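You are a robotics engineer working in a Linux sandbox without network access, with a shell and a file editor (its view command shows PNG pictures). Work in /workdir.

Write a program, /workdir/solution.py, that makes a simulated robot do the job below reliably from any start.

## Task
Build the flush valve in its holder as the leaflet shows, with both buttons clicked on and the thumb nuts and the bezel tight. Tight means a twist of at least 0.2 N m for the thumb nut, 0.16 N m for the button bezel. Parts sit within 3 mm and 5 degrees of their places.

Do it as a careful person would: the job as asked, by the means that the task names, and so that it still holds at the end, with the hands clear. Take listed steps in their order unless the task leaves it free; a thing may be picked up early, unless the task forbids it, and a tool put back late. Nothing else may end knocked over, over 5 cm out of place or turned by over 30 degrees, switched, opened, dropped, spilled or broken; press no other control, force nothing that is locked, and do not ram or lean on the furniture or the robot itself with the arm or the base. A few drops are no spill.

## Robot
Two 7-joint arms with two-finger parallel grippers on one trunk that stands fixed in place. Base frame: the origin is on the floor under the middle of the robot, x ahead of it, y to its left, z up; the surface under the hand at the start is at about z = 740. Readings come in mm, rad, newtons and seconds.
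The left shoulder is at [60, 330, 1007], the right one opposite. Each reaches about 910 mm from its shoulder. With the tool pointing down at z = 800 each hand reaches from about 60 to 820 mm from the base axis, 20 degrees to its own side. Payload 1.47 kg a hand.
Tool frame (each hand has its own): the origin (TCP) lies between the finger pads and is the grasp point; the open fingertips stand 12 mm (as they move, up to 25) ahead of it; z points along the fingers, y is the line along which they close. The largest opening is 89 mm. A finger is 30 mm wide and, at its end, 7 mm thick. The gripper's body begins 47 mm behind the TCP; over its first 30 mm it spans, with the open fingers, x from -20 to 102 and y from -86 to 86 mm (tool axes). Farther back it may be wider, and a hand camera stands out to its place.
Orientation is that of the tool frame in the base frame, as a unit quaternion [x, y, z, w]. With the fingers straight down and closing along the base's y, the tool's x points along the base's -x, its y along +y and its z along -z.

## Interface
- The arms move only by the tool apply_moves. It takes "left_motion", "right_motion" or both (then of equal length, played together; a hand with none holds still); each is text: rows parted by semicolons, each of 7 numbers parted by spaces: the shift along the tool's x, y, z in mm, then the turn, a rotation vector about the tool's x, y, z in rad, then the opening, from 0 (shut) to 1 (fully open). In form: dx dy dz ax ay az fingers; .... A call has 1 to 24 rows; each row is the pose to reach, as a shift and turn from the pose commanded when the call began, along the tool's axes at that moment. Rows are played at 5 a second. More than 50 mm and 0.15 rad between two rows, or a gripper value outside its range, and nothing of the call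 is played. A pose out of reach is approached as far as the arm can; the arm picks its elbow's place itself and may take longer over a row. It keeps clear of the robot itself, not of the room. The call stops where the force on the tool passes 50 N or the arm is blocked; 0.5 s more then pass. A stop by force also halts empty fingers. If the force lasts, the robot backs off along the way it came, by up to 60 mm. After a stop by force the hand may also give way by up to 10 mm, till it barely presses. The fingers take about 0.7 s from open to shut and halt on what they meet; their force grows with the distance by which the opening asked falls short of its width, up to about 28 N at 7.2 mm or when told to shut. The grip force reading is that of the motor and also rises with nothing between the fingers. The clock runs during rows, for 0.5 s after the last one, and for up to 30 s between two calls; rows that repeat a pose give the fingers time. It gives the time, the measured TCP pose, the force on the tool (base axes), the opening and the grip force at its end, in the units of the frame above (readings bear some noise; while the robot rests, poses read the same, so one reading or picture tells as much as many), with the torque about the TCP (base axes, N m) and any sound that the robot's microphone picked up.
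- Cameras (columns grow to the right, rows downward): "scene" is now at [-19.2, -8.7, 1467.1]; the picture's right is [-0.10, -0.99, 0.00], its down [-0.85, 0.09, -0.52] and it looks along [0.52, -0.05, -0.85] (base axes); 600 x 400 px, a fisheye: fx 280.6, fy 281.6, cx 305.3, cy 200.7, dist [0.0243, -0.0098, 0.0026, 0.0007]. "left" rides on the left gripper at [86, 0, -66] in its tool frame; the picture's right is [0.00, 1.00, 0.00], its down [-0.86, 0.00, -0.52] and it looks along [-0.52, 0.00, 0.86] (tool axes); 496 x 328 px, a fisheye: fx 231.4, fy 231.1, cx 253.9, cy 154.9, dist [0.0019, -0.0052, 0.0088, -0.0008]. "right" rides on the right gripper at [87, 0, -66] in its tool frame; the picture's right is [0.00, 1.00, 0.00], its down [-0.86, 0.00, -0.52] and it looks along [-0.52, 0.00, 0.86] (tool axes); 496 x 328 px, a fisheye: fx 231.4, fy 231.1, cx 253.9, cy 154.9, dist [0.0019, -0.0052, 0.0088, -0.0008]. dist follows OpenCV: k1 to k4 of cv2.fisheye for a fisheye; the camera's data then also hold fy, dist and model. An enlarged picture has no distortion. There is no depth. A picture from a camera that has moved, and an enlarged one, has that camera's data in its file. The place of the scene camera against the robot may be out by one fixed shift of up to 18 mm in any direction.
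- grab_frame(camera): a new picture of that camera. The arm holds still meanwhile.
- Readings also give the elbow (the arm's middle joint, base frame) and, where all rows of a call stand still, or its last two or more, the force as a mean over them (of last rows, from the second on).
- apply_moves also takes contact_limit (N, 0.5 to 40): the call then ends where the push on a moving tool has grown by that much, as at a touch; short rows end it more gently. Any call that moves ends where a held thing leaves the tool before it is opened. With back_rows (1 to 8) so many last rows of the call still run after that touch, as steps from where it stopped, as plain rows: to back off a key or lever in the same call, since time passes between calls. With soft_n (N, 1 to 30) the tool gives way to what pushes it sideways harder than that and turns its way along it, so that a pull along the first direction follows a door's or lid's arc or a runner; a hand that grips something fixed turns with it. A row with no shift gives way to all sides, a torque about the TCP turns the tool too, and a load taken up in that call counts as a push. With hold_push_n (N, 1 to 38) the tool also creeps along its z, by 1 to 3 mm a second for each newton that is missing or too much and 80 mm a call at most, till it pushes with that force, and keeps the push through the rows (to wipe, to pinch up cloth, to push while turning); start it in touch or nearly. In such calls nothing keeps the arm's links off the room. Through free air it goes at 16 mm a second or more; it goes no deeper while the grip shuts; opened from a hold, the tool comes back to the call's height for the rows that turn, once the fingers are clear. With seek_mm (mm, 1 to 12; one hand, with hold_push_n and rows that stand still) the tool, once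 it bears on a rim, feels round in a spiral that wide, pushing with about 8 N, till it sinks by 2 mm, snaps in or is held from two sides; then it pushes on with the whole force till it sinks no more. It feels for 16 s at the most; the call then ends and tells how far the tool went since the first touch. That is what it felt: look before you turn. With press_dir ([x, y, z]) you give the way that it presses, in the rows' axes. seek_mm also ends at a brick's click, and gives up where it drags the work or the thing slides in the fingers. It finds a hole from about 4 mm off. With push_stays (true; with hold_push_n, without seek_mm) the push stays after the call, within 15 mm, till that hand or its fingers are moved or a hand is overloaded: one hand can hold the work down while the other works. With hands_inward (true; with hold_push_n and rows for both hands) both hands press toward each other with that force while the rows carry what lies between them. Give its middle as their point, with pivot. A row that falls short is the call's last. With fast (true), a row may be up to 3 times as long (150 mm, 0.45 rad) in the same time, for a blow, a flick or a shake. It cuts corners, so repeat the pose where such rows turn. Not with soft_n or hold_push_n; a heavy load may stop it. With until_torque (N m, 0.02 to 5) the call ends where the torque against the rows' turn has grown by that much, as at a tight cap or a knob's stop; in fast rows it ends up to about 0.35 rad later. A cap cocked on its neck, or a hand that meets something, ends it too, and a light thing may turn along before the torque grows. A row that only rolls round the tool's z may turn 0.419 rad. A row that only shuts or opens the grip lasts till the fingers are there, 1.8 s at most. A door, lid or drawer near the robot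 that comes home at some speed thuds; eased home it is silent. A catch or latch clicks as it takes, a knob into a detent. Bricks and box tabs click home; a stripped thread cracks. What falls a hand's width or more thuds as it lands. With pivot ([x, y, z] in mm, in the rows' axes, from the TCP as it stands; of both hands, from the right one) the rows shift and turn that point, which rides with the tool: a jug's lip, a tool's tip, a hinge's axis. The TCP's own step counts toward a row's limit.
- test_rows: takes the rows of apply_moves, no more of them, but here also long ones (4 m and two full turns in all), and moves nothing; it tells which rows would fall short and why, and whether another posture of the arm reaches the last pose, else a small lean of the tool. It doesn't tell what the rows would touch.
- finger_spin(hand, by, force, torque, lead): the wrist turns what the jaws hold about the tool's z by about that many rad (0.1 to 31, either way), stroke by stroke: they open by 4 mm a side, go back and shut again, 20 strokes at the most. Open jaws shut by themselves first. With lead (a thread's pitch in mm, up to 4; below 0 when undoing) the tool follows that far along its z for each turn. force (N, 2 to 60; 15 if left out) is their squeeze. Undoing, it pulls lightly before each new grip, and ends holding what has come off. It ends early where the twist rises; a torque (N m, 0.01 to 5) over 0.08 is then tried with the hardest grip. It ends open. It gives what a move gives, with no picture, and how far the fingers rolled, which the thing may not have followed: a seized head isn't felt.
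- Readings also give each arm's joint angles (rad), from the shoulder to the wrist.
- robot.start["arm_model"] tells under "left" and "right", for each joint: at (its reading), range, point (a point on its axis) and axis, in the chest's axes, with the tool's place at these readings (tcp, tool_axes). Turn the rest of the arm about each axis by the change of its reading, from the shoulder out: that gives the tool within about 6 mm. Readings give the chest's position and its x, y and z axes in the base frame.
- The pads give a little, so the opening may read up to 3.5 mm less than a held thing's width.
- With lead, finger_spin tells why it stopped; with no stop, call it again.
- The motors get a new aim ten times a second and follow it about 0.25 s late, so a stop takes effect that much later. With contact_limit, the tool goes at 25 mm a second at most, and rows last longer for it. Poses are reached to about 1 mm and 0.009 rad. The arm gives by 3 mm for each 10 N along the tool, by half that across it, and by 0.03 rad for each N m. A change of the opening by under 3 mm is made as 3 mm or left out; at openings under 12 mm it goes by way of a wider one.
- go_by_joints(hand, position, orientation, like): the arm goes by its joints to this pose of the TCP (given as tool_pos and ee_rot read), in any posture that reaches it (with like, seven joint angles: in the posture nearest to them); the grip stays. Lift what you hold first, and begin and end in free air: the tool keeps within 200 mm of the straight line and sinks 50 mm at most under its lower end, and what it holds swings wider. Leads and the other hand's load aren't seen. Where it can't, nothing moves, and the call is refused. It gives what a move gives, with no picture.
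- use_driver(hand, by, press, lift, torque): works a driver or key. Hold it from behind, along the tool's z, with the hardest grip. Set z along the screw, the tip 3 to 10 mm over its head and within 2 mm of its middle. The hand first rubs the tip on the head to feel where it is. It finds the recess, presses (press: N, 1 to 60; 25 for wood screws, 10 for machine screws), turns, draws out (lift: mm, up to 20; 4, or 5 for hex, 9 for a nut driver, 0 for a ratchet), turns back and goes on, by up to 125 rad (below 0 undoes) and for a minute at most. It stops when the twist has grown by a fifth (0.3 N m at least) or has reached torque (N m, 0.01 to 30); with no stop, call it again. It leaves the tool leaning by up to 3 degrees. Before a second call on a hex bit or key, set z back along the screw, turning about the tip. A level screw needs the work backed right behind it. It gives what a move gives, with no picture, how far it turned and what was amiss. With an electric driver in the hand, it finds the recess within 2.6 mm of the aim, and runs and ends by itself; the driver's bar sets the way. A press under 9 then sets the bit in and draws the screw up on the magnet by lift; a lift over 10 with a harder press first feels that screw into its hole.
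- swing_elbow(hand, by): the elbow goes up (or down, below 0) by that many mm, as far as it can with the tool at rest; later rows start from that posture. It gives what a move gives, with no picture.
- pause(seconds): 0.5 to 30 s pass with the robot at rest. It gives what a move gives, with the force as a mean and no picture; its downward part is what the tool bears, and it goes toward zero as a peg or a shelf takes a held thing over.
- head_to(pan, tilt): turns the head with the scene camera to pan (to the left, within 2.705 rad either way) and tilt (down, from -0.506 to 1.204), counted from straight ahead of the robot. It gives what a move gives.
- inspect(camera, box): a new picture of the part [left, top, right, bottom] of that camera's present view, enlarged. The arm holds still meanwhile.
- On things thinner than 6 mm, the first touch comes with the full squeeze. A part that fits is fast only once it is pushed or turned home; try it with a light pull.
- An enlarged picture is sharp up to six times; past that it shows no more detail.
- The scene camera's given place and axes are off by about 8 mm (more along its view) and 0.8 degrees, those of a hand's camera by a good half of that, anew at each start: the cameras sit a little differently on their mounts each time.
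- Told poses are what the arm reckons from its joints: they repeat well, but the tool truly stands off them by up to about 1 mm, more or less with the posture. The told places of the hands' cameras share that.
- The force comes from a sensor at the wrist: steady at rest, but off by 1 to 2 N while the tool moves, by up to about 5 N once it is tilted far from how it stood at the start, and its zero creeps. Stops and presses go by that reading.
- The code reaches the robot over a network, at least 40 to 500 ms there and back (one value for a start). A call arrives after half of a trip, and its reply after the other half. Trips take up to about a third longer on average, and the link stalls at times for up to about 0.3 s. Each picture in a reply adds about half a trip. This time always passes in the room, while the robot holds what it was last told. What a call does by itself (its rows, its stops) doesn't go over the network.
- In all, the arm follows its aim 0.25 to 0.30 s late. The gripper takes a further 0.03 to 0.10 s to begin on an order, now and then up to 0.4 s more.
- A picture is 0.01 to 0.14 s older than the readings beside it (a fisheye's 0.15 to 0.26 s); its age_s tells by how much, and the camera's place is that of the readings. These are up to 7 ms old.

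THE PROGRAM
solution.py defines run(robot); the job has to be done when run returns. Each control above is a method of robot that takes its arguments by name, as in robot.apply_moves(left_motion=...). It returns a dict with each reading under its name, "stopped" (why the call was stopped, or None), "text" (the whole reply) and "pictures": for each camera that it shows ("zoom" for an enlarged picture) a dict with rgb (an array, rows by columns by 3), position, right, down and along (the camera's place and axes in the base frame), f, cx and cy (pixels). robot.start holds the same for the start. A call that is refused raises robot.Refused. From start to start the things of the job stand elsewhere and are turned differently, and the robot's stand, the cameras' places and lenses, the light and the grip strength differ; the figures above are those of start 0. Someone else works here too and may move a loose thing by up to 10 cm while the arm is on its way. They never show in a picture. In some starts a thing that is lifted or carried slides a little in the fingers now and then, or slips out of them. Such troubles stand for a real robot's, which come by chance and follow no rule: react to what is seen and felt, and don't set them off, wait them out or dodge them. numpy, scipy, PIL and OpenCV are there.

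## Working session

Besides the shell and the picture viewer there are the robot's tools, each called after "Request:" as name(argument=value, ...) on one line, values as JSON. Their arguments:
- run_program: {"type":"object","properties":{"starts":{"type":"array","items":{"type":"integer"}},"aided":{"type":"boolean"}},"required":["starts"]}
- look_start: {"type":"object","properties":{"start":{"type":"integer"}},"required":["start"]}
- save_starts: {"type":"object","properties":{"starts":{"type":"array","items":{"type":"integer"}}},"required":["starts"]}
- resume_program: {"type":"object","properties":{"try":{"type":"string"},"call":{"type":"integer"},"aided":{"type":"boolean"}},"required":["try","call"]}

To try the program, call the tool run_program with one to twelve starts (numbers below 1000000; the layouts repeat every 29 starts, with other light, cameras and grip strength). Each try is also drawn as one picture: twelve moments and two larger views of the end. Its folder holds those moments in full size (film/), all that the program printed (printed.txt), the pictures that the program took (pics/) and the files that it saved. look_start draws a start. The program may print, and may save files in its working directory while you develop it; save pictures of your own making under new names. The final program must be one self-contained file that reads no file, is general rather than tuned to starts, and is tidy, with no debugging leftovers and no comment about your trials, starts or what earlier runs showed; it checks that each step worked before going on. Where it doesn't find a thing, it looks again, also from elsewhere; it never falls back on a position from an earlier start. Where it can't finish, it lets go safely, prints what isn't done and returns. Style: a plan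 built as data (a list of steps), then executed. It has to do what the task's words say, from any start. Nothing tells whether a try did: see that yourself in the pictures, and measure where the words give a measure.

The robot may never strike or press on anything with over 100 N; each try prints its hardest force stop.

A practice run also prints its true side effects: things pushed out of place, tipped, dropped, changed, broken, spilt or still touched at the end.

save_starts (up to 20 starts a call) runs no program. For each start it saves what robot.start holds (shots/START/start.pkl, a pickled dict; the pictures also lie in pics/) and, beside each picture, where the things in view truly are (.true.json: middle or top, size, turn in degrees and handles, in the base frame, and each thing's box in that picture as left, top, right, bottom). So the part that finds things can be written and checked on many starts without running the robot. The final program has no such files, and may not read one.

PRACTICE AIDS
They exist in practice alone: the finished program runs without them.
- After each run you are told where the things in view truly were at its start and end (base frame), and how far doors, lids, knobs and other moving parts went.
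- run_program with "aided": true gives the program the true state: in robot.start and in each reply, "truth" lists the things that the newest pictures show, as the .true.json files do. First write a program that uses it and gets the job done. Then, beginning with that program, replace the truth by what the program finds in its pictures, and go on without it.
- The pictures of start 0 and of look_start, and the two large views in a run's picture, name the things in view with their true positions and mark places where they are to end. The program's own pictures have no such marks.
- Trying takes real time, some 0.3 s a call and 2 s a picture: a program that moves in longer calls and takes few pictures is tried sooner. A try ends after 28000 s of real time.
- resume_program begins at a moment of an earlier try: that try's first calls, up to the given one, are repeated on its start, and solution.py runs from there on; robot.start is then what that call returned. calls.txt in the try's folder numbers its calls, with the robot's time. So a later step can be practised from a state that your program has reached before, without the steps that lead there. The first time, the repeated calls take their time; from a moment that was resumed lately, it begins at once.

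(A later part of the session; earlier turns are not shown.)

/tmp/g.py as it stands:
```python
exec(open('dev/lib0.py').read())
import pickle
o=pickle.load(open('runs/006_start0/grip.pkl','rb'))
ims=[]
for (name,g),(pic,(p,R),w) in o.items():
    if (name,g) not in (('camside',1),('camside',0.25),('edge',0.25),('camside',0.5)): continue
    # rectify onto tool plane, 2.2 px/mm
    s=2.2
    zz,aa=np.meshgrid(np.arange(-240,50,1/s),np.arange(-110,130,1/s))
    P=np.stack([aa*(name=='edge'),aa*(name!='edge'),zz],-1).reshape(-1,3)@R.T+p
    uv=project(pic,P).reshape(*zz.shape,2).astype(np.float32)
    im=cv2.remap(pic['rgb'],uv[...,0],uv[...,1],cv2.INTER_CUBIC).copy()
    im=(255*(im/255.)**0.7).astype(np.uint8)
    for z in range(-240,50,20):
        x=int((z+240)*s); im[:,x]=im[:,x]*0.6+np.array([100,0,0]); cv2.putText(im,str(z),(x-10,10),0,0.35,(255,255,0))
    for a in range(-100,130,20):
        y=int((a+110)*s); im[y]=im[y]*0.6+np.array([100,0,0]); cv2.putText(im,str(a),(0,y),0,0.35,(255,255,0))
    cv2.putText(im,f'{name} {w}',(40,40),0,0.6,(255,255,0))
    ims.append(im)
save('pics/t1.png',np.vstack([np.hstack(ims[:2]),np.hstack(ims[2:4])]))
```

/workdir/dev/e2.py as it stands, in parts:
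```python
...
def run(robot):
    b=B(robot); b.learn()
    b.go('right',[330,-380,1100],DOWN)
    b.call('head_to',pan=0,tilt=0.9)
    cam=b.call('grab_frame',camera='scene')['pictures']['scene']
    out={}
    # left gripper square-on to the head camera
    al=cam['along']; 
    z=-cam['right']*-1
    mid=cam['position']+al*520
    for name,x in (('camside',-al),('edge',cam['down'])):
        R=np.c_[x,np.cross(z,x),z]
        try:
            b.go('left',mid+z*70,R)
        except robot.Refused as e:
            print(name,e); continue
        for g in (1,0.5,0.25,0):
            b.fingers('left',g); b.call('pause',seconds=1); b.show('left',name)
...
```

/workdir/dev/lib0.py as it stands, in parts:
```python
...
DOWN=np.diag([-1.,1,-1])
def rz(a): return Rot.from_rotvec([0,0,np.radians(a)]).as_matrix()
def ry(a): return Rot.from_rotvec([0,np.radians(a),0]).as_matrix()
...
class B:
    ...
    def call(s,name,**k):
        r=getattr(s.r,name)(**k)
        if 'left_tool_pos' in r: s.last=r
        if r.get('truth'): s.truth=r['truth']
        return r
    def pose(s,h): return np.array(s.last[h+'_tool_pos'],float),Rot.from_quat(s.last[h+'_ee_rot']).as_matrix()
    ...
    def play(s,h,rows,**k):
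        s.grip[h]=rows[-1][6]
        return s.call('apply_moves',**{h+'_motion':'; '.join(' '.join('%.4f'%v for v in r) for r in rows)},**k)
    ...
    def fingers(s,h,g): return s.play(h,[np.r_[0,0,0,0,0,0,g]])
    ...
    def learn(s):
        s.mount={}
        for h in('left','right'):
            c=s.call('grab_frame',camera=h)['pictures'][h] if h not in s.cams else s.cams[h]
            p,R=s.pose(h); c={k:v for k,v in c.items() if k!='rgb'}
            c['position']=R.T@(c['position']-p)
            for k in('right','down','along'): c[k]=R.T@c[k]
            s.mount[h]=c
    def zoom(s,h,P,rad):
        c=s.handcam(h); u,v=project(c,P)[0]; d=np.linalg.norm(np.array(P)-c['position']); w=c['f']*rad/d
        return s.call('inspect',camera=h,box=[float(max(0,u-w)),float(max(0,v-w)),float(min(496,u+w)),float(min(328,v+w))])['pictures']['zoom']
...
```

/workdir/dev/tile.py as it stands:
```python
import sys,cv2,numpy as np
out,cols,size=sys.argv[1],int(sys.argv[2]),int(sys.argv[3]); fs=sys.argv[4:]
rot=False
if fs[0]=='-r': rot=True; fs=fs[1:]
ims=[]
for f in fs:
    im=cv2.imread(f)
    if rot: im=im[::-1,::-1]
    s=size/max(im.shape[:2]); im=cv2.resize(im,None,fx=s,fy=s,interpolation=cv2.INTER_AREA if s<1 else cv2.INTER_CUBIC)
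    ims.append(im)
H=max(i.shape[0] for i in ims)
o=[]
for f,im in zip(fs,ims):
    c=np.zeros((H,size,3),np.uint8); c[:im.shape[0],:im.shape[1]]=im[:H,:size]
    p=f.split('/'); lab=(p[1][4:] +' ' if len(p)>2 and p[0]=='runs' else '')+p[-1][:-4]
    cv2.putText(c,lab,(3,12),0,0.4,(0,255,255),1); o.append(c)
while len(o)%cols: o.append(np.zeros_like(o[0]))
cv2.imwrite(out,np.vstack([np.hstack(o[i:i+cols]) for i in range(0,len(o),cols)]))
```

View /workdir/pics/t1.png

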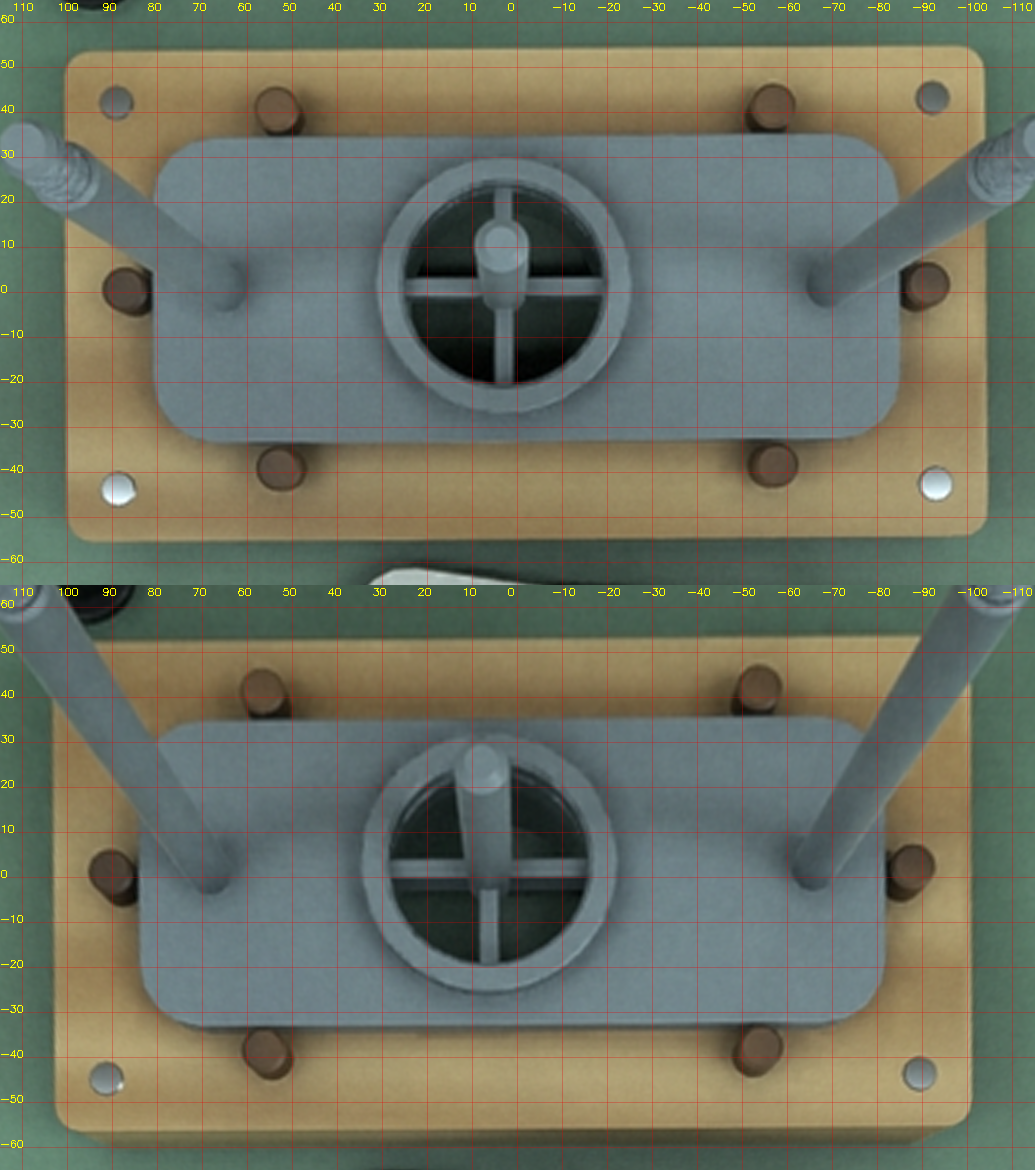

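```bash
cd /workdir; cat > dev/vis0.py <<'E'
import numpy as np, cv2
from scipy.spatial.transform import Rotation as Rot
from scipy.optimize import least_squares
np.set_printoptions(precision=2, suppress=True, linewidth=160)
def unit(v): return v/np.linalg.norm(v,axis=-1,keepdims=True)
def rotv(v): return Rot.from_rotvec(v).as_matrix()
class View:
    def __init__(s,pic):
        s.rgb=pic['rgb']; s.img=cv2.GaussianBlur(pic['rgb'].astype(np.float32),(0,0),0.8)
        s.told=(np.array(pic['position'],float),Rot.from_matrix(np.c_[pic['right'],pic['down'],pic['along']]).as_matrix())
        s.f=pic['f']; s.c=np.array([pic['cx'],pic['cy']]); s.fix(np.zeros(6))
    def fix(s,e):
        s.eye=s.told[0]+s.told[1]@e[:3]; s.axes=s.told[1]@rotv(e[3:6]/200)
    def project(s,P):
        Q=(P-s.eye)@s.axes
        return s.c+s.f*Q[...,:2]/Q[...,2:]
    def edges(s,P,T,reach):
        uv=s.project(P); t=unit(s.project(P+0.05*T)-uv); n=t[:,::-1]*[1,-1]
        o=np.arange(-reach-1,reach+1.01,0.5)
        prof=0
        for k in(-1,0,1):
            q=(uv[:,None]+o[None,:,None]*n[:,None]+k*t[:,None]).astype(np.float32)
            prof=prof+cv2.remap(s.img,q[...,0],q[...,1],cv2.INTER_CUBIC,borderMode=cv2.BORDER_REPLICATE)/3
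        g=np.linalg.norm(prof[:,2:]-prof[:,:-2],axis=-1); o=o[1:-1]
        peak=np.zeros(g.shape,bool); peak[:,1:-1]=(g[:,1:-1]>=g[:,:-2])&(g[:,1:-1]>g[:,2:])
        i=np.argmax(g*peak*np.exp(-0.5*(o/reach)**2),1).clip(1,len(o)-2); r=np.arange(len(i))
        a,b,c=g[r,i-1],g[r,i],g[r,i+1]
        d=o[i]+0.5*np.clip(0.5*(a-c)/np.minimum(a-2*b+c,-1e-6),-1,1)
        ok=peak[r,i]&(b>2)&(uv>3).all(1)&(uv<np.array(s.img.shape[1::-1])-4).all(1)
        return uv+d[:,None]*n,n,ok*np.minimum(b/6,1)
def circle(c,r,n=40,a0=0,a1=2*np.pi):
    a=a0+(a1-a0)*(np.arange(n)+0.5)/n; z=0*a
    return np.array(c)+r*np.c_[np.cos(a),np.sin(a),z],np.c_[-np.sin(a),np.cos(a),z]
def line(a,b,n=20):
    a,b=np.array(a,float),np.array(b,float); k=((np.arange(n)+0.5)/n)[:,None]
    return a+k*(b-a),np.tile(unit(b-a),(n,1))
def join(*c): return np.vstack([x[0] for x in c]),np.vstack([x[1] for x in c])
def sides(c,r,z0,z1,eye,n=12):
    d=eye[:2]-np.array(c[:2]); a=np.arctan2(d[1],d[0]); b=np.arccos(min(r/np.linalg.norm(d),1))
    return join(*[line([c[0]+r*np.cos(k),c[1]+r*np.sin(k),z0],[c[0]+r*np.cos(k),c[1]+r*np.sin(k),z1],n) for k in(a+b,a-b)])
def arc(c,r,eye,near,n=24,span=80):
    d=eye[:2]-np.array(c[:2]); a=np.arctan2(d[1],d[0])+(0 if near else np.pi)
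    return circle(c,r,n,a-np.radians(span),a+np.radians(span))
def draw(view,P,scale=2,extra=None):
    im=cv2.resize(view.rgb,None,fx=scale,fy=scale,interpolation=cv2.INTER_CUBIC)
    for pts,col in ((view.project(P),(255,0,0)),(extra,(255,255,0))):
        if pts is None: continue
        for u,v in pts:
            u,v=int(round((u+.5)*scale-.5)),int(round((v+.5)*scale-.5))
            if 0<=u<im.shape[1]-1 and 0<=v<im.shape[0]-1: im[v:v+2,u:u+2]=col
    return im
def save(name,img): cv2.imwrite(name,img[...,::-1])
E
cat > /tmp/ba.py <<'E'
exec(open('dev/vis0.py').read())
import pickle,sys
d=pickle.load(open('runs/007_start0/cal.pkl','rb'))
D0=dict(bx=57,by=106,bz=764,px=34,py=83,pz=772,pr=14,ry=5,ro=27.5,ri=22,rz=776,cy=66,cr=5,pinr=5,pinz=815,pintr=4,sx=45,sy=94,sr=3.7,sz=764.5,gx=40,gy=55,ge=89,gr=4.6,gz=774,tipz=901,tipr=3.3,ox=0,oy=0)
keys=list(D0)
def model(D,eye):
    g=type('o',(),D); c=[]
    o=np.array([g.ox,g.oy,0])
    for s in(-1,1):
        c+=[line([s*g.bx,-95,g.bz],[s*g.bx,95,g.bz],30) if s*eye[0]<50 else line([s*g.bx,-95,740],[s*g.bx,95,740],30)]
        c+=[line([-48,s*g.by,g.bz],[48,s*g.by,g.bz],20) if s*eye[1]<100 else line([-48,s*g.by,740],[48,s*g.by,740],20)]
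        c+=[line(o+[s*g.px,-45,g.pz],o+[s*g.px,45,g.pz],20),line(o+[8,s*g.py,g.pz],o+[20,s*g.py,g.pz],5),line(o+[-8,s*g.py,g.pz],o+[-20,s*g.py,g.pz],5)]
        c+=[sides(o+[0,s*g.cy,0],g.cr,815,872,eye,14),arc(o+[0,s*g.cy,g.tipz],g.tipr,eye,False,8)]
        for k in(-1,1):
            c+=[circle([s*g.sx,k*g.sy,g.sz],g.sr,16),arc([s*g.gx,k*g.gy,g.gz],g.gr,eye,False,10)]
        c+=[arc([0,s*g.ge,g.gz],g.gr,eye,False,10)]
    c+=[arc(o+[0,g.ry,g.rz],g.ro,eye,False,30),arc(o+[0,g.ry,g.rz],g.ri,eye,True,30),sides(o+[0,g.ry,0],g.pinr,785,808,eye,8),arc(o+[0,g.ry,g.pinz],g.pintr,eye,False,8)]
    return join(*c)
hand=sys.argv[1]
V=[View(v['pic']) for v in d['views'] if v['tag']=='holder' and v['h']==hand]
n=len(V)
x=np.r_[np.zeros(6),595,-5,0,[D0[k] for k in keys],np.zeros(6*n)]
def world(x,i,eye=None):
    v=V[i]; v.fix(x[:6]+x[9+len(keys)+6*i:][:6]); R=rotv([0,0,x[8]/100]); c=np.array([x[6],x[7],0])
    P,T=model(dict(zip(keys,x[9:])),R.T@((v.eye if eye is None else eye)-c))
    return P@R.T+c,T@R.T
x0=x.copy()
for it,reach in enumerate((12,9,6,4,3,2.5,2)):
    E=[]
    for i,v in enumerate(V):
        P,T=world(x,i); E.append(v.edges(P,T,reach)+(v.eye.copy(),))
    def res(x,raw=False):
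        r=[]
        for i,v in enumerate(V):
            q,nn,w,eye=E[i]; P=world(x,i,eye)[0]; r.append(w*((v.project(P)-q)*nn).sum(1))
        if raw: return r
        r=np.concatenate(r); sc=reach/5
        r=np.sign(r)*sc*np.sqrt(np.log1p((r/sc)**2))
        return np.r_[r,(x[9:9+len(keys)]-x0[9:9+len(keys)])*(5 if it<2 else 0.05),(x[9+len(keys):].reshape(-1,6)*[2,2,2,6,6,6]).ravel(),x[:6]*0.05]
    x=least_squares(res,x,max_nfev=8).x
    print(reach,[round(float(np.median(abs(r))),2) for r in res(x,True)],x[:9])
print({k:round(float(v),2) for k,v in zip(keys,x[9:])}); print(x[9+len(keys):].reshape(-1,6))
save('pics/t1.png',np.hstack([draw(V[i],world(x,i)[0]) for i in(1,6)]))
E
time python3 /tmp/ba.py left
```

```text
12 [0.35, 0.34, 0.23, 0.33, 0.24, 0.31, 0.33, 0.35, 0.39] [ -2.54   2.04  -4.24   1.44   0.51   0.32 595.04  -5.09   0.52]
9 [0.28, 0.27, 0.16, 0.29, 0.21, 0.22, 0.22, 0.2, 0.29] [ -2.36   1.71  -4.13   1.28   0.26   0.99 595.06  -5.     0.18]
6 [0.19, 0.18, 0.13, 0.24, 0.18, 0.21, 0.2, 0.21, 0.21] [ -2.47   1.35  -5.3    0.78   0.33   1.01 595.09  -5.05   0.16]
4 [0.15, 0.16, 0.11, 0.19, 0.15, 0.16, 0.18, 0.15, 0.18] [ -2.35   1.66  -4.09   0.79   0.31   1.07 594.91  -5.12   0.13]
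3 [0.12, 0.15, 0.1, 0.15, 0.15, 0.14, 0.15, 0.14, 0.17] [ -2.32   1.72  -4.04   0.8    0.29   1.11 594.9   -5.11   0.11]
2.5 [0.12, 0.15, 0.1, 0.13, 0.13, 0.12, 0.15, 0.13, 0.17] [ -2.32   1.74  -3.96   0.8    0.29   1.1  594.89  -5.11   0.11]
2 [0.12, 0.14, 0.1, 0.11, 0.12, 0.12, 0.14, 0.12, 0.16] [ -2.31   1.74  -3.92   0.81   0.28   1.14 594.88  -5.1    0.09]
{'bx': 56.05, 'by': 105.05, 'bz': 767.4, 'px': 33.92, 'py': 82.95, 'pz': 775.3, 'pr': 14.0, 'ry': 4.97, 'ro': 22.28, 'ri': 22.06, 'rz': 780.44, 'cy': 67.08, 'cr': 4.86, 'pinr': 5.18, 'pinz': 826.36, 'pintr': 5.29, 'sx': 44.05, 'sy': 93.06, 'sr': 3.47, 'sz': 768.44, 'gx': 39.78, 'gy': 55.06, 'ge': 88.78, 'gr': 5.09, 'gz': 776.74, 'tipz': 899.59, 'tipr': 3.82, 'ox': -0.02, 'oy': -0.08}
[[-0.04 -0.03 -0.14 -0.01  0.04 -0.02]
 [ 0.02  0.03  0.13  0.02 -0.04 -0.01]
 [-0.05 -0.1   0.06 -0.05  0.01  0.02]
 [ 0.02  0.18 -0.01  0.02 -0.01  0.06]
 [ 0.06 -0.05 -0.14 -0.02  0.    0.05]
 [-0.05 -0.05  0.05  0.05 -0.01  0.01]
 [ 0.07  0.1  -0.04 -0.01  0.03 -0.02]
 [-0.04 -0.13 -0.    0.07  0.01 -0.01]
 [ 0.02  0.05  0.09 -0.06 -0.03 -0.08]]
real	0m39.891s
user	0m45.402s
sys	0m0.212s
```

View /workdir/pics/t1.png

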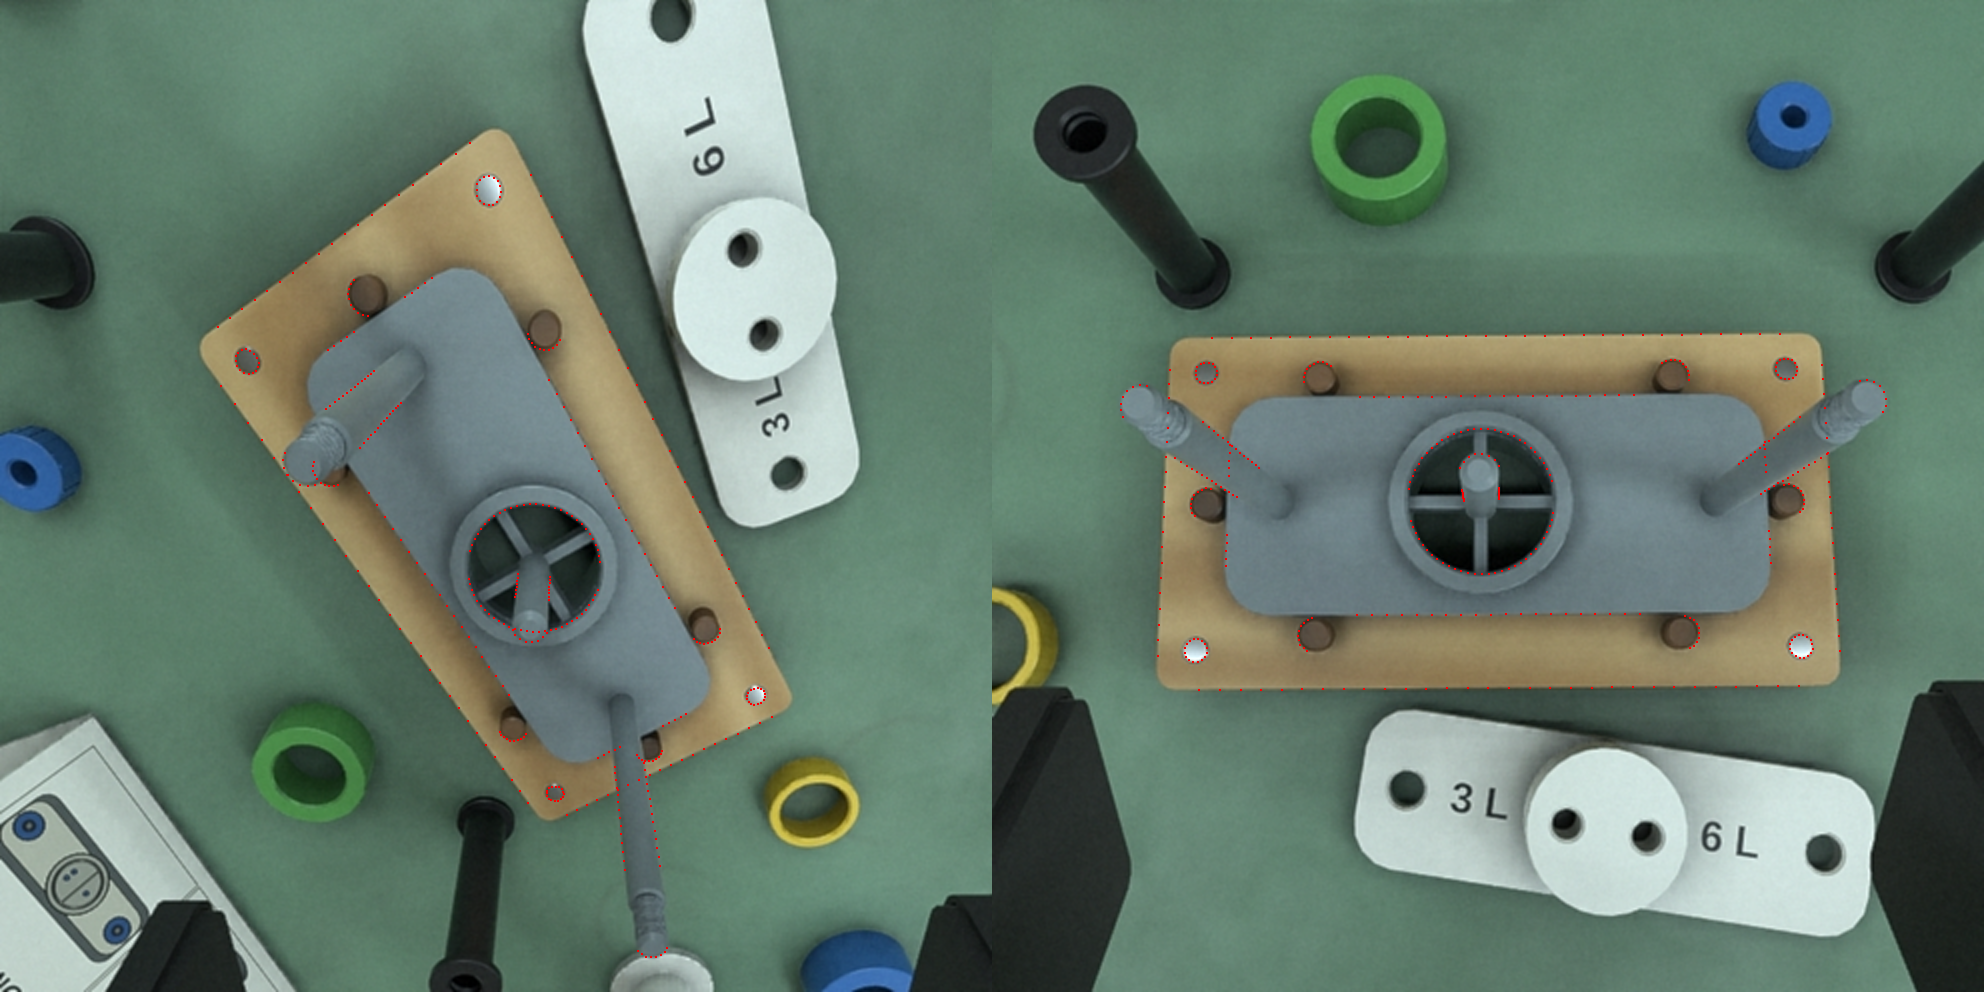

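```bash
cd /workdir; python3 /tmp/ba.py right | tail -12 | head -2; cat > /tmp/pd.py <<'E'
exec(open('dev/vis0.py').read())
import json,glob
from PIL import Image
fs=sorted(glob.glob('runs/005_start0/pics/*zoom.json'))[5:]
names=['seal','tube','lfloat','collar','sfloat','bridge','base','bridgeR','rod','spacer','nut','sbut','lbut','bezel']
E={'L':np.array([-2.31,1.74,-3.92,0.81,0.28,1.14])}
import sys
E['R']=np.array(eval(sys.argv[1]))
V={}
for i,(n,f) in enumerate(zip(names,fs)):
    p=json.load(open(f)); p['rgb']=np.array(Image.open(f[:-4]+'png').convert('RGB')); v=View(p); v.fix(E['L' if i<7 else 'R']); V[n]=v
def rect(v,c,z,half,yaw=0,N=380):
    s=N/(2*half); g=(np.arange(N)+0.5)/s-half
    a,b=np.meshgrid(-g,-g); R=rotv([0,0,np.radians(yaw)])
    P=np.stack([b,a,0*a],-1)@R.T+[c[0],c[1],z]
    uv=v.project(P).astype(np.float32); im=cv2.remap(v.rgb,uv[...,0],uv[...,1],cv2.INTER_CUBIC)
    im=(255*(im/255.)**0.65).astype(np.uint8)
    for k in range(-int(half//5)*5,int(half)+1,5):
        u=int((half-k)*s)
        if 0<=u<N:
            im[:,u]=im[:,u]*0.75+np.array([60,0,0]); im[u]=im[u]*0.75+np.array([60,0,0])
            if k%10==0: cv2.putText(im,str(k),(u-8,10),0,0.35,(255,255,0)); cv2.putText(im,str(k),(0,u+4),0,0.35,(255,255,0))
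    return im
L=[('seal',(436,218),756,16),('tube',(662,234),838,20),('lfloat',(573,275),766,30),('collar',(553,161),755,22),('sfloat',(724,34),762,26),('bridge',(496,-42),771,32,-9),('spacer',(683,101),840,16),('nut',(631,-218),755,16),('lbut',(497,-333),764,26,127),('bezel',(704,-393),773,32),('rod',(565,-290),758,52),('sbut',(513,-218),740,28,-4)]
ims=[rect(V[l[0]],*l[1:]) for l in L]
save('pics/t1.png',np.vstack([np.hstack(ims[i:i+4]) for i in(0,4,8)]))
E
```

```text
2.5 [0.14, 0.11, 0.1, 0.09, 0.1, 0.1, 0.1, 0.1, 0.18] [  3.22   0.71 -15.58   0.19  -0.35  -0.26 596.12  -4.4   -0.19]
2 [0.15, 0.1, 0.09, 0.09, 0.09, 0.09, 0.09, 0.09, 0.17] [  3.18   0.52 -15.35   0.1   -0.38  -0.23 596.13  -4.47  -0.21]
```

```bash
cd /workdir; sed -e 's/^D0=.*/D0=dict(bx=56,by=105,bz=767.6,px=33.95,py=82.95,pz=775.6,pr=14,ry=5,ro=22.2,ri=22.05,rz=780.7,cy=67,cr=4.86,pinr=5.15,pinz=826.6,pintr=5.2,sx=44,sy=93,sr=3.5,sz=768.6,gx=39.8,gy=55,ge=88.8,gr=5.05,gz=777,tipz=899.8,tipr=3.82,ox=0,oy=0)/' -e 's/(5 if it<2 else 0.05)/300/' /tmp/ba.py > /tmp/ba2.py;  python3 /tmp/ba2.py right | tail -11 | head -1;  python3 /tmp/ba2.py left | tail -11 | head -1
```

```text
2 [0.18, 0.15, 0.14, 0.13, 0.13, 0.13, 0.13, 0.12, 0.19] [  2.76   4.48   0.49   0.46  -0.48  -0.19 594.25  -4.98  -0.19]
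2 [0.09, 0.14, 0.11, 0.14, 0.14, 0.14, 0.13, 0.13, 0.17] [ -2.4    1.91  -3.95   0.89   0.37   1.03 594.84  -5.2    0.16]
```

```bash
cd /workdir; python3 /tmp/pd.py "[2.76,4.48,0.49,0.46,-0.48,-0.19]"
```

```text
(no output)
```

View /workdir/pics/t1.png

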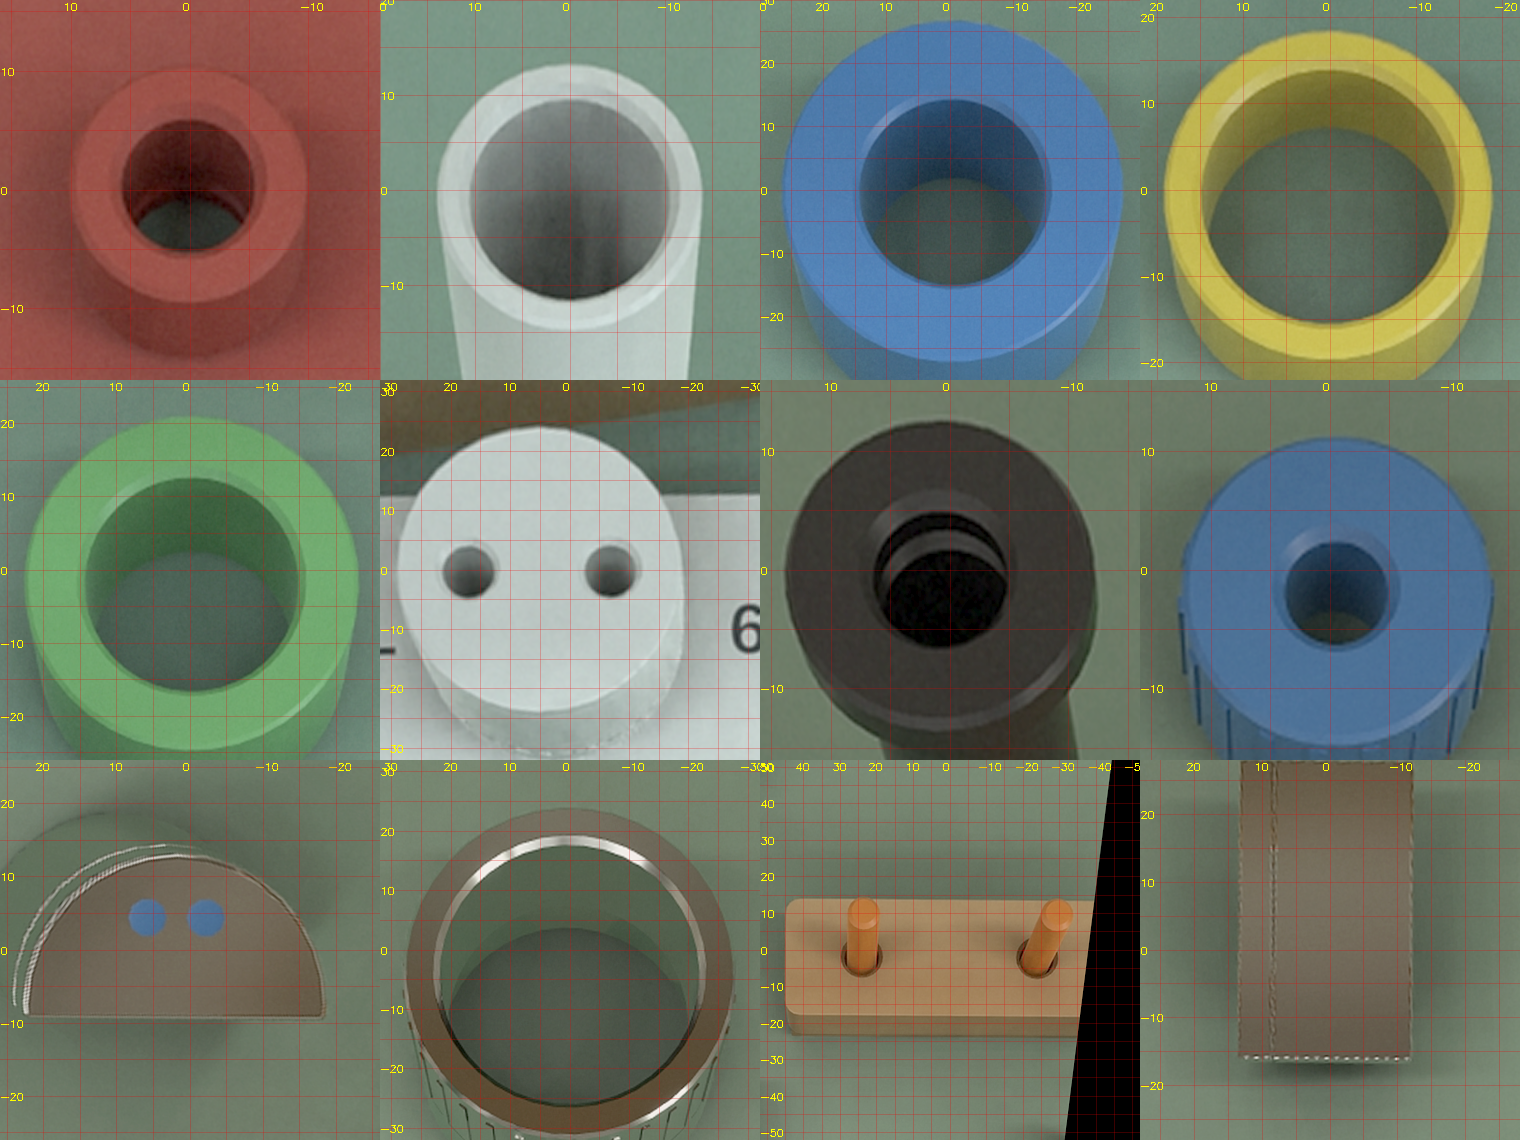

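```bash
cd /workdir; cat > dev/lib1.py <<'E'
def tip(w): return np.sqrt(55**2-(w/2-8.9)**2)-30
def ori(yaw,tilt=0): return rz(yaw)@DOWN@ry(tilt)
class H:
    def __init__(s,b,h):
        s.b,s.h=b,h; s.sg=1 if h=='left' else -1
        R=b.pose(h)[1]; y=np.degrees(np.arctan2(-R[0,1],R[1,1])); 
        s.yaw=(y*s.sg+40)%360*s.sg-40*s.sg; s.tilt=np.degrees(np.arctan2(R[2,0],-R[2,2]))
    @property
    def p(s): return s.b.pose(s.h)[0]
    @property
    def w(s): return s.b.last[s.h+'_grip_width']
    def show(s,t=''): s.b.show(s.h,t)
    def to(s,p,yaw=None,tilt=None,w=None,step=45,**k):
        b=s.b; yaw=s.yaw if yaw is None else yaw; tilt=s.tilt if tilt is None else tilt
        g=b.grip[s.h] if w is None else w/88.7
        p0=s.p; p=np.array(p,float)
        n=max(1,int(np.ceil(max(np.linalg.norm(p-p0)/step,np.radians(np.hypot(yaw-s.yaw,tilt-s.tilt))/0.125))))
        W=[(p0+(p-p0)*i/n,ori(s.yaw+(yaw-s.yaw)*i/n,s.tilt+(tilt-s.tilt)*i/n)) for i in range(1,n+1)]
        s.yaw,s.tilt=yaw,tilt
        for i in range(0,n,22):
            q,R=b.pose(s.h)
            r=b.play(s.h,[np.r_[R.T@(a-q),Rot.from_matrix(R.T@A).as_rotvec(),g] for a,A in W[i:i+22]],**k)
            if r['stopped']: break
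        return r
    def fine(s,p,**k):
        s.to(p,**k); e=[]
        for i in range(4):
            d=np.linalg.norm(s.p-p); e.append(round(d,2))
            if d<0.3: break
            s.to(p)
        print('   fine',e)
    def up(s,z,**k): return s.to([*s.p[:2],z],**k)
    def push(s,d,lim,step=5,**k):
        R=s.b.pose(s.h)[1]; n=min(24,int(np.ceil(abs(d)/step)))
        return s.b.play(s.h,[np.r_[R.T@[0,0,-d*i/n],0,0,0,s.b.grip[s.h]] for i in range(1,n+1)],contact_limit=lim,**k)
    def jaws(s,w): return s.b.fingers(s.h,w/88.7)
    def pick(s,xy,ztip,w,yaw,safe=1010,tilt=0):
        s.up(safe); s.to([*xy,safe],yaw,tilt,w=min(88.7,w+20))
        z=ztip+tip(w); s.fine(np.array([*xy,z+25])); s.push(25,6); s.show('down'); s.jaws(max(0,w-8)); s.show('grip'); s.up(safe); s.show('lifted')
        return z
    def snap(s,name,P=None,rad=60):
        s.b.call('pause',seconds=0.5); p,R=s.b.pose(s.h)
        pic=s.b.zoom(s.h,p+R@[0,0,35] if P is None else P,rad); save(name+'.png',pic['rgb'])
def scene(b,name,P,rad=90):
    if not hasattr(b,'sc'): b.sc=b.call('grab_frame',camera='scene')['pictures']['scene']
    u,v=project(b.sc,P)[0]; w=b.sc['f']*rad/np.linalg.norm(np.array(P)-b.sc['position'])
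    save(name+'.png',b.call('inspect',camera='scene',box=[u-w,v-w,u+w,v+w])['pictures']['zoom']['rgb'])
def truth(b,*names): print('   TRUTH',[(t['name'],t['centre'],t['yaw'],t['tilt'],t['foot_top_z']) for t in b.truth if any(n in t['name'] for n in names)])
E
cat > dev/e4.py <<'E'
def run(robot):
    b=B(robot); b.learn(); L,Rr=H(b,'left'),H(b,'right')
    b.call('head_to',pan=0,tilt=0.85)
    Rr.to([330,-400,1100],-90)
    A=np.array([595,0.])
    L.to([480,120,1000],90,w=20); L.fine(np.array([480,120,775.])); L.push(20,3,step=2); L.show('table w20'); L.up(800)
    for name,xy,ztip,w,yaw,ztop,zseat,pyaw,depth,AX in (
        ('seal',(436,218),746,20,90,828,781,135,None,A),
        ('tube',(662,234),812,28,180,828,785,135,None,A),
        ('large float',(573,275),753,54,90,883,790,135,803,A),
        ('collar',(553,161),743,38,90,883,816,135,None,A),
        ('small float',(724,34),745,46,135,883,831,135,None,A),
        ('collar',(578,352),743,38,90,883,853,135,None,A),
        ('spacer',(683,101),828,26,180,901,776,135,None,np.array([595,62.]))):
        if name=='small float': yaw=160
        z=L.pick(xy,ztip,w,yaw,safe=1020); off=z-740
        L.to([*AX,1020],pyaw); L.fine(np.array([*AX,ztop+3+off])); L.snap(name+'_above')
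        L.push(ztop+3-(depth or zseat-4),8); L.show(name+' in'); print('   bottom z',L.p[2]-off)
        L.jaws(w+12); L.up(1020); L.snap(name+'_done',[595,0,830],100); truth(b,name,'base')
    L.to([330,400,1100],90)
    z=Rr.pick((683,-153),828,26,-90,safe=1020); off=z-740; AX=np.array([595,-72.])
    Rr.to([*AX,1020],-135); Rr.fine(np.array([*AX,904+off])); Rr.snap('spacer2_above'); Rr.push(132,8); Rr.show('in'); print('   bottom z',Rr.p[2]-off)
    Rr.jaws(38); Rr.up(1020)
    c=np.array([496,-42])+5*np.array([np.sin(np.radians(9)),np.cos(np.radians(9))])
    z=Rr.pick(c,742,50,-99,safe=1020); off=z-740
    Rr.to([*A,1020],-90); Rr.fine(np.array([*A,904+off])); Rr.snap('bridge_above',rad=100); Rr.push(34,8); Rr.show('in'); print('   bottom z',Rr.p[2]-off)
    Rr.jaws(62); Rr.up(1020); Rr.snap('bridge_done',[595,0,870],110);truth(b,'bridge','spacer','tube','base')
    Rr.to([450,-300,1020]); scene(b,'scene',[595,0,830],110)
E
cat dev/lib0.py dev/lib1.py dev/e4.py > solution.py
```

```text
(no output)
```

Request:
run_program(starts=[0], aided=true)

```text
start 0: the program crashed; ended at 146 s after 105 calls; force stops 0; side effects: none; picture: runs/008_start0/film.png
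truly, at the start (base frame, mm): valve seal middle [436.0, 218.0, 748.0], turned 138.0 degrees; overflow tube middle [662.0, 234.0, 789.0], turned -7.0 degrees; large float middle [573.0, 275.0, 753.0], turned 86.0 degrees; float collar middle [553.0, 161.0, 747.0], turned 123.0 degrees; small float middle [724.0, 34.0, 751.0], turned 97.0 degrees; float collar middle [578.0, 352.0, 747.0], turned 17.0 degrees; column spacer middle [683.0, 101.0, 790.0], turned -64.0 degrees; push rod middle [565.0, -266.0, 763.0], turned -90.0 degrees; column spacer middle [683.0, -153.0, 790.0], turned 174.0 degrees; push rod middle [565.0, -314.0, 763.0], turned -90.0 degrees; valve bridge middle [496.0, -42.0, 755.0], turned -99.0 degrees; thumb nut middle [631.0, -218.0, 747.0], turned -66.0 degrees; thumb nut middle [734.0, -110.0, 747.0], turned -101.0 degrees; small flush button middle [513.0, -218.0, 749.0], turned -94.0 degrees; large flush button middle [497.0, -333.0, 752.0], turned 127.0 degrees; button bezel middle [704.0, -393.0, 756.0], turned 129.0 degrees
truly, at the end (base frame, mm): valve seal middle [597.0, -1.0, 831.0], turned -177.0 degrees; overflow tube middle [632.0, 142.0, 789.0], turned -8.0 degrees; large float middle [597.0, 0.0, 840.0], turned 131.0 degrees; float collar middle [597.0, 0.0, 861.0], turned 168.0 degrees; small float middle [724.0, 34.0, 751.0], turned 97.0 degrees; float collar middle [578.0, 352.0, 747.0], turned 17.0 degrees; column spacer middle [683.0, 101.0, 790.0], turned -64.0 degrees; push rod middle [565.0, -266.0, 763.0], turned -90.0 degrees; column spacer middle [683.0, -153.0, 790.0], turned 174.0 degrees; push rod middle [565.0, -314.0, 763.0], turned -90.0 degrees; valve bridge middle [496.0, -42.0, 755.0], turned -99.0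 degrees; thumb nut middle [631.0, -218.0, 747.0], turned -66.0 degrees; thumb nut middle [734.0, -110.0, 747.0], turned -101.0 degrees; small flush button middle [513.0, -218.0, 749.0], turned -94.0 degrees; large flush button middle [497.0, -333.0, 752.0], turned 127.0 degrees; button bezel middle [704.0, -393.0, 756.0], turned 129.0 degrees
[np.float64(1.11), np.float64(0.73), np.float64(0.68), np.float64(0.54)]
down t 122.9 [553.2 161.3 767.3] rv [-0.13 -0.13 89.84] F [0.2, 0.3, 0.3] T [-0.04, 0.03, -0.01] w 58.0 gf 0.2 None []
grip t 124.8 [553.1 161.5 767.4] rv [-0.13 -0.13 89.84] F [0.3, 0.0, 0.5] T [-0.02, 0.05, -0.01] w 38.0 gf 28.4 None []
lifted t 126.7 [ 552.7  161.6 1019.5] rv [ 0.13  0.   90.32] F [-0.1, -0.1, -0.3] T [0.0, -0.02, -0.01] w 38.0 gf 27.3 None []
   fine [np.float64(0.54), np.float64(0.3), np.float64(0.67), np.float64(0.65)]
collar in t 138.8 [596.4  -0.1 881.3] rv [ -0.15   0.44 135.23] F [-0.2, -0.4, 0.7] T [0.05, -0.04, -0.01] w 38.0 gf 27.3 stopped in row 10 (left hand): the force on the tool changed by as much as was asked; the commanded pose now lies on the row's line, as far along as the tool got ["stopped in row 10 (left hand): the force on the tool changed by as much as was asked; the commanded pose now lies on the row's line, as far along as the tool got"]
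   bottom z 854.2353165180817
   TRUTH [('float collar', [597.0, 0.0, 861.0], 168.0, 3, [852.0, 869.0]), ('float collar', [578.0, 352.0, 747.0], 17.0, 0, [740.0, 755.0])]
Traceback (most recent call last):
  File "solution.py", line 132, in run
    z=L.pick(xy,ztip,w,yaw,safe=1020); off=z-740
  File "solution.py", line 107, in pick
    z=ztip+tip(w); s.fine(np.array([*xy,z+25])); s.push(25,6); s.show('down'); s.jaws(max(0,w-8)); s.show('grip'); s.up(safe); s.show('lifted')
                   ~~~~~~^^^^^^^^^^^^^^^^^^^^^^
  File "solution.py", line 94, in fine
    s.to(p,**k); e=[]
    ~~~~^^^^^^^
  File "solution.py", line 90, in to
    r=b.play(s.h,[np.r_[R.T@(a-q),Rot.from_matrix(R.T@A).as_rotvec(),g] for a,A in W[i:i+22]],**k)
  File "solution.py", line 36, in play
    return s.call('apply_moves',**{h+'_motion':'; '.join(' '.join('%.4f'%v for v in r) for r in rows)},**k)
           ~~~~~~^^^^^^^^^^^^^^^^^^^^^^^^^^^^^^^^^^^^^^^^^^^^^^^^^^^^^^^^^^^^^^^^^^^^^^^^^^^^^^^^^^^^^^^^^^
  File "solution.py", line 22, in call
    r=getattr(s.r,name)(**k)
Refused: row 1 steps farther than a row can; nothing moved
```

```bash
cd /workdir; sed -e 's/np.float64//g' runs/008_start0/printed.txt | cut -c1-210 | head -42; D=runs/008_start0; python3 dev/tile.py pics/t1.png 4 300 $D/seal_*.png $D/tube_*.png $D/large*.png $D/collar*.png
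```

```text
   fine [(1.1), (1.15), (0.88), (0.62)]
table w20 t 16.0 [480.7 120.2 765.3] rv [ 0.    0.   89.84] F [-0.4, -0.3, 0.5] T [0.02, -0.05, 0.0] w 20.0 gf 0.0 stopped in row 7 (left hand): the force on the tool changed by as much as was asked; the comman
   fine [(2.04), (1.32), (0.62), (1.4)]
down t 27.8 [435.6 217.8 770.5] rv [-0.13  0.   89.84] F [-0.2, 0.2, 0.2] T [-0.03, -0.04, -0.01] w 40.0 gf 0.1 None []
grip t 29.6 [435.2 218.  770.4] rv [-0.13  0.   89.84] F [-0.1, 0.0, 0.6] T [-0.01, -0.03, -0.01] w 20.0 gf 28.0 None []
lifted t 31.5 [ 434.9  217.3 1019.9] rv [ 0.13 -0.25 89.84] F [0.6, -0.1, -0.1] T [0.0, 0.08, 0.0] w 20.0 gf 28.2 None []
   fine [(1.49), (1.18), (0.37), (0.81)]
seal in t 44.1 [595.4  -0.6 855.1] rv [ -0.15   0.29 134.97] F [-0.2, 0.3, 0.0] T [0.03, -0.06, 0.0] w 20.0 gf 27.9 stopped in row 4 (left hand): the force on the tool changed by as much as was asked; the comma
   bottom z 824.11100110022
   TRUTH [('valve seal', [595.0, 0.0, 833.0], -177.0, 0, [825.0, 841.0])]
   fine [(1.53), (0.36), (0.48), (0.85)]
down t 59.0 [663.  235.1 836.9] rv [  0.18  -0.36 179.77] F [-0.2, -0.3, 0.4] T [0.03, -0.04, 0.0] w 48.1 gf 0.0 None []
grip t 60.2 [663.  234.8 837. ] rv [  -0.18    0.54 -179.66] F [-0.4, -0.2, 0.5] T [0.03, -0.07, -0.01] w 20.0 gf 0.0 None []
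lifted t 62.0 [ 662.4  234.8 1019.5] rv [  0.36   0.36 179.77] F [0.0, 0.1, -0.3] T [0.0, -0.01, 0.0] w 20.0 gf 0.0 None []
   fine [(1.14), (1.04), (1.14), (0.82)]
tube in t 73.8 [594.3   0.4 878.1] rv [  0.15   0.   134.87] F [0.0, 0.4, 0.7] T [-0.07, -0.01, -0.01] w 20.0 gf 0.1 None []
   bottom z 781.3369650220151
   TRUTH [('overflow tube', [631.0, 144.0, 789.0], -8.0, 0, [740.0, 838.0])]
   fine [(2.08), (0.49), (0.48), (0.76)]
down t 89.1 [572.8 275.4 775.1] rv [ 0.    0.13 89.84] F [0.0, -0.1, 0.6] T [0.01, 0.0, 0.0] w 74.0 gf 0.1 None []
grip t 91.0 [572.9 275.1 775.4] rv [-0.13  0.13 89.84] F [-0.2, -0.1, 0.7] T [0.01, -0.03, 0.0] w 54.0 gf 27.3 None []
lifted t 92.9 [ 571.9  274.  1019.3] rv [ 0.38 -0.25 90.32] F [0.0, 0.0, 0.0] T [-0.01, 0.0, -0.01] w 54.0 gf 27.3 None []
   fine [(1.06), (0.81), (0.43), (1.05)]
large float in t 107.3 [595.2  -0.  863.2] rv [ -0.15   0.15 134.97] F [-0.2, -0.1, 0.6] T [0.01, -0.03, -0.01] w 54.0 gf 27.7 stopped in row 14 (left hand): the force on the tool changed by as much as was aske
   bottom z 828.2635965819735
   TRUTH [('large float', [596.0, 0.0, 841.0], 131.0, 0, [828.0, 854.0])]
   fine [(1.11), (0.73), (0.68), (0.54)]
down t 122.9 [553.2 161.3 767.3] rv [-0.13 -0.13 89.84] F [0.2, 0.3, 0.3] T [-0.04, 0.03, -0.01] w 58.0 gf 0.2 None []
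grip t 124.8 [553.1 161.5 767.4] rv [-0.13 -0.13 89.84] F [0.3, 0.0, 0.5] T [-0.02, 0.05, -0.01] w 38.0 gf 28.4 None []
lifted t 126.7 [ 552.7  161.6 1019.5] rv [ 0.13  0.   90.32] F [-0.1, -0.1, -0.3] T [0.0, -0.02, -0.01] w 38.0 gf 27.3 None []
   fine [(0.54), (0.3), (0.67), (0.65)]
collar in t 138.8 [596.4  -0.1 881.3] rv [ -0.15   0.44 135.23] F [-0.2, -0.4, 0.7] T [0.05, -0.04, -0.01] w 38.0 gf 27.3 stopped in row 10 (left hand): the force on the tool changed by as much as was asked; th
   bottom z 854.2353165180817
   TRUTH [('float collar', [597.0, 0.0, 861.0], 168.0, 3, [852.0, 869.0]), ('float collar', [578.0, 352.0, 747.0], 17.0, 0, [740.0, 755.0])]
Traceback (most recent call last):
  File "solution.py", line 132, in run
    z=L.pick(xy,ztip,w,yaw,safe=1020); off=z-740
  File "solution.py", line 107, in pick
```

View /workdir/pics/t1.png

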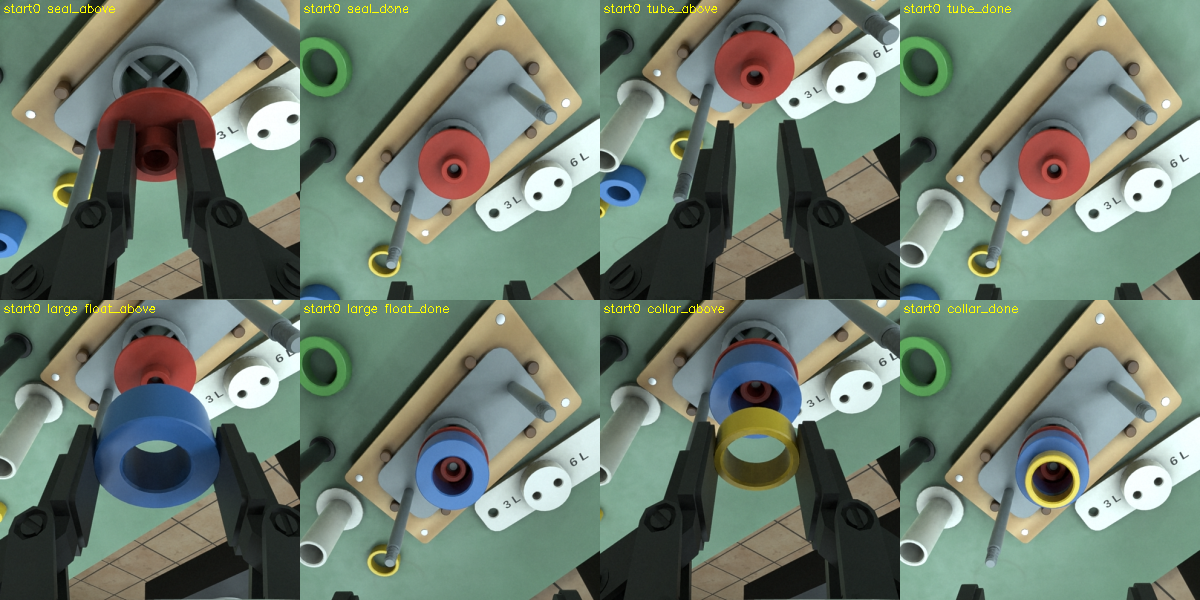

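```bash
cd /workdir; cat > dev/e5.py <<'E'
def run(robot):
    b=B(robot); b.learn(); L,Rr=H(b,'left'),H(b,'right')
    Rr.to([330,-400,1100],-90)
    L.to([595,0,990],135); b.call('pause',seconds=1)
    def test(tag,steps,rep=1,**k):
        p0,R0=b.pose('left'); c=np.zeros(3); out=[]
        for d in steps:
            d=np.array(d,float); c+=d
            b.play('left',[np.r_[R0.T@d,0,0,0,1]]*rep,**k); out.append(b.pose('left')[0]-p0-c)
        print(tag); print(np.array(out).T.round(1))
    X,Y,Z=np.eye(3)
    test('zero',[0*X]*3)
    test('0.3 x',[0.3*X]*8+[-0.3*X]*8)
    test('0.3 y',[0.3*Y]*8+[-0.3*Y]*8)
    test('1 x',[X]*4+[-X]*4+[X,-X]*2)
    test('1 y',[Y]*4+[-Y]*4+[Y,-Y]*2)
    test('1 y rep4',[Y]*4+[-Y]*4+[Y,-Y]*2,4)
    test('z',[-5*Z]*4+[5*Z]*4+[-15*Z,15*Z,-15*Z,-2*Z,-2*Z,-2*Z])
    test('z slow',[5*Z]*4+[-5*Z]*4+[15*Z,-15*Z,-2*Z,-2*Z,-2*Z],contact_limit=10)
E
cat dev/lib0.py dev/lib1.py dev/e5.py > solution.py
```

```text
(no output)
```

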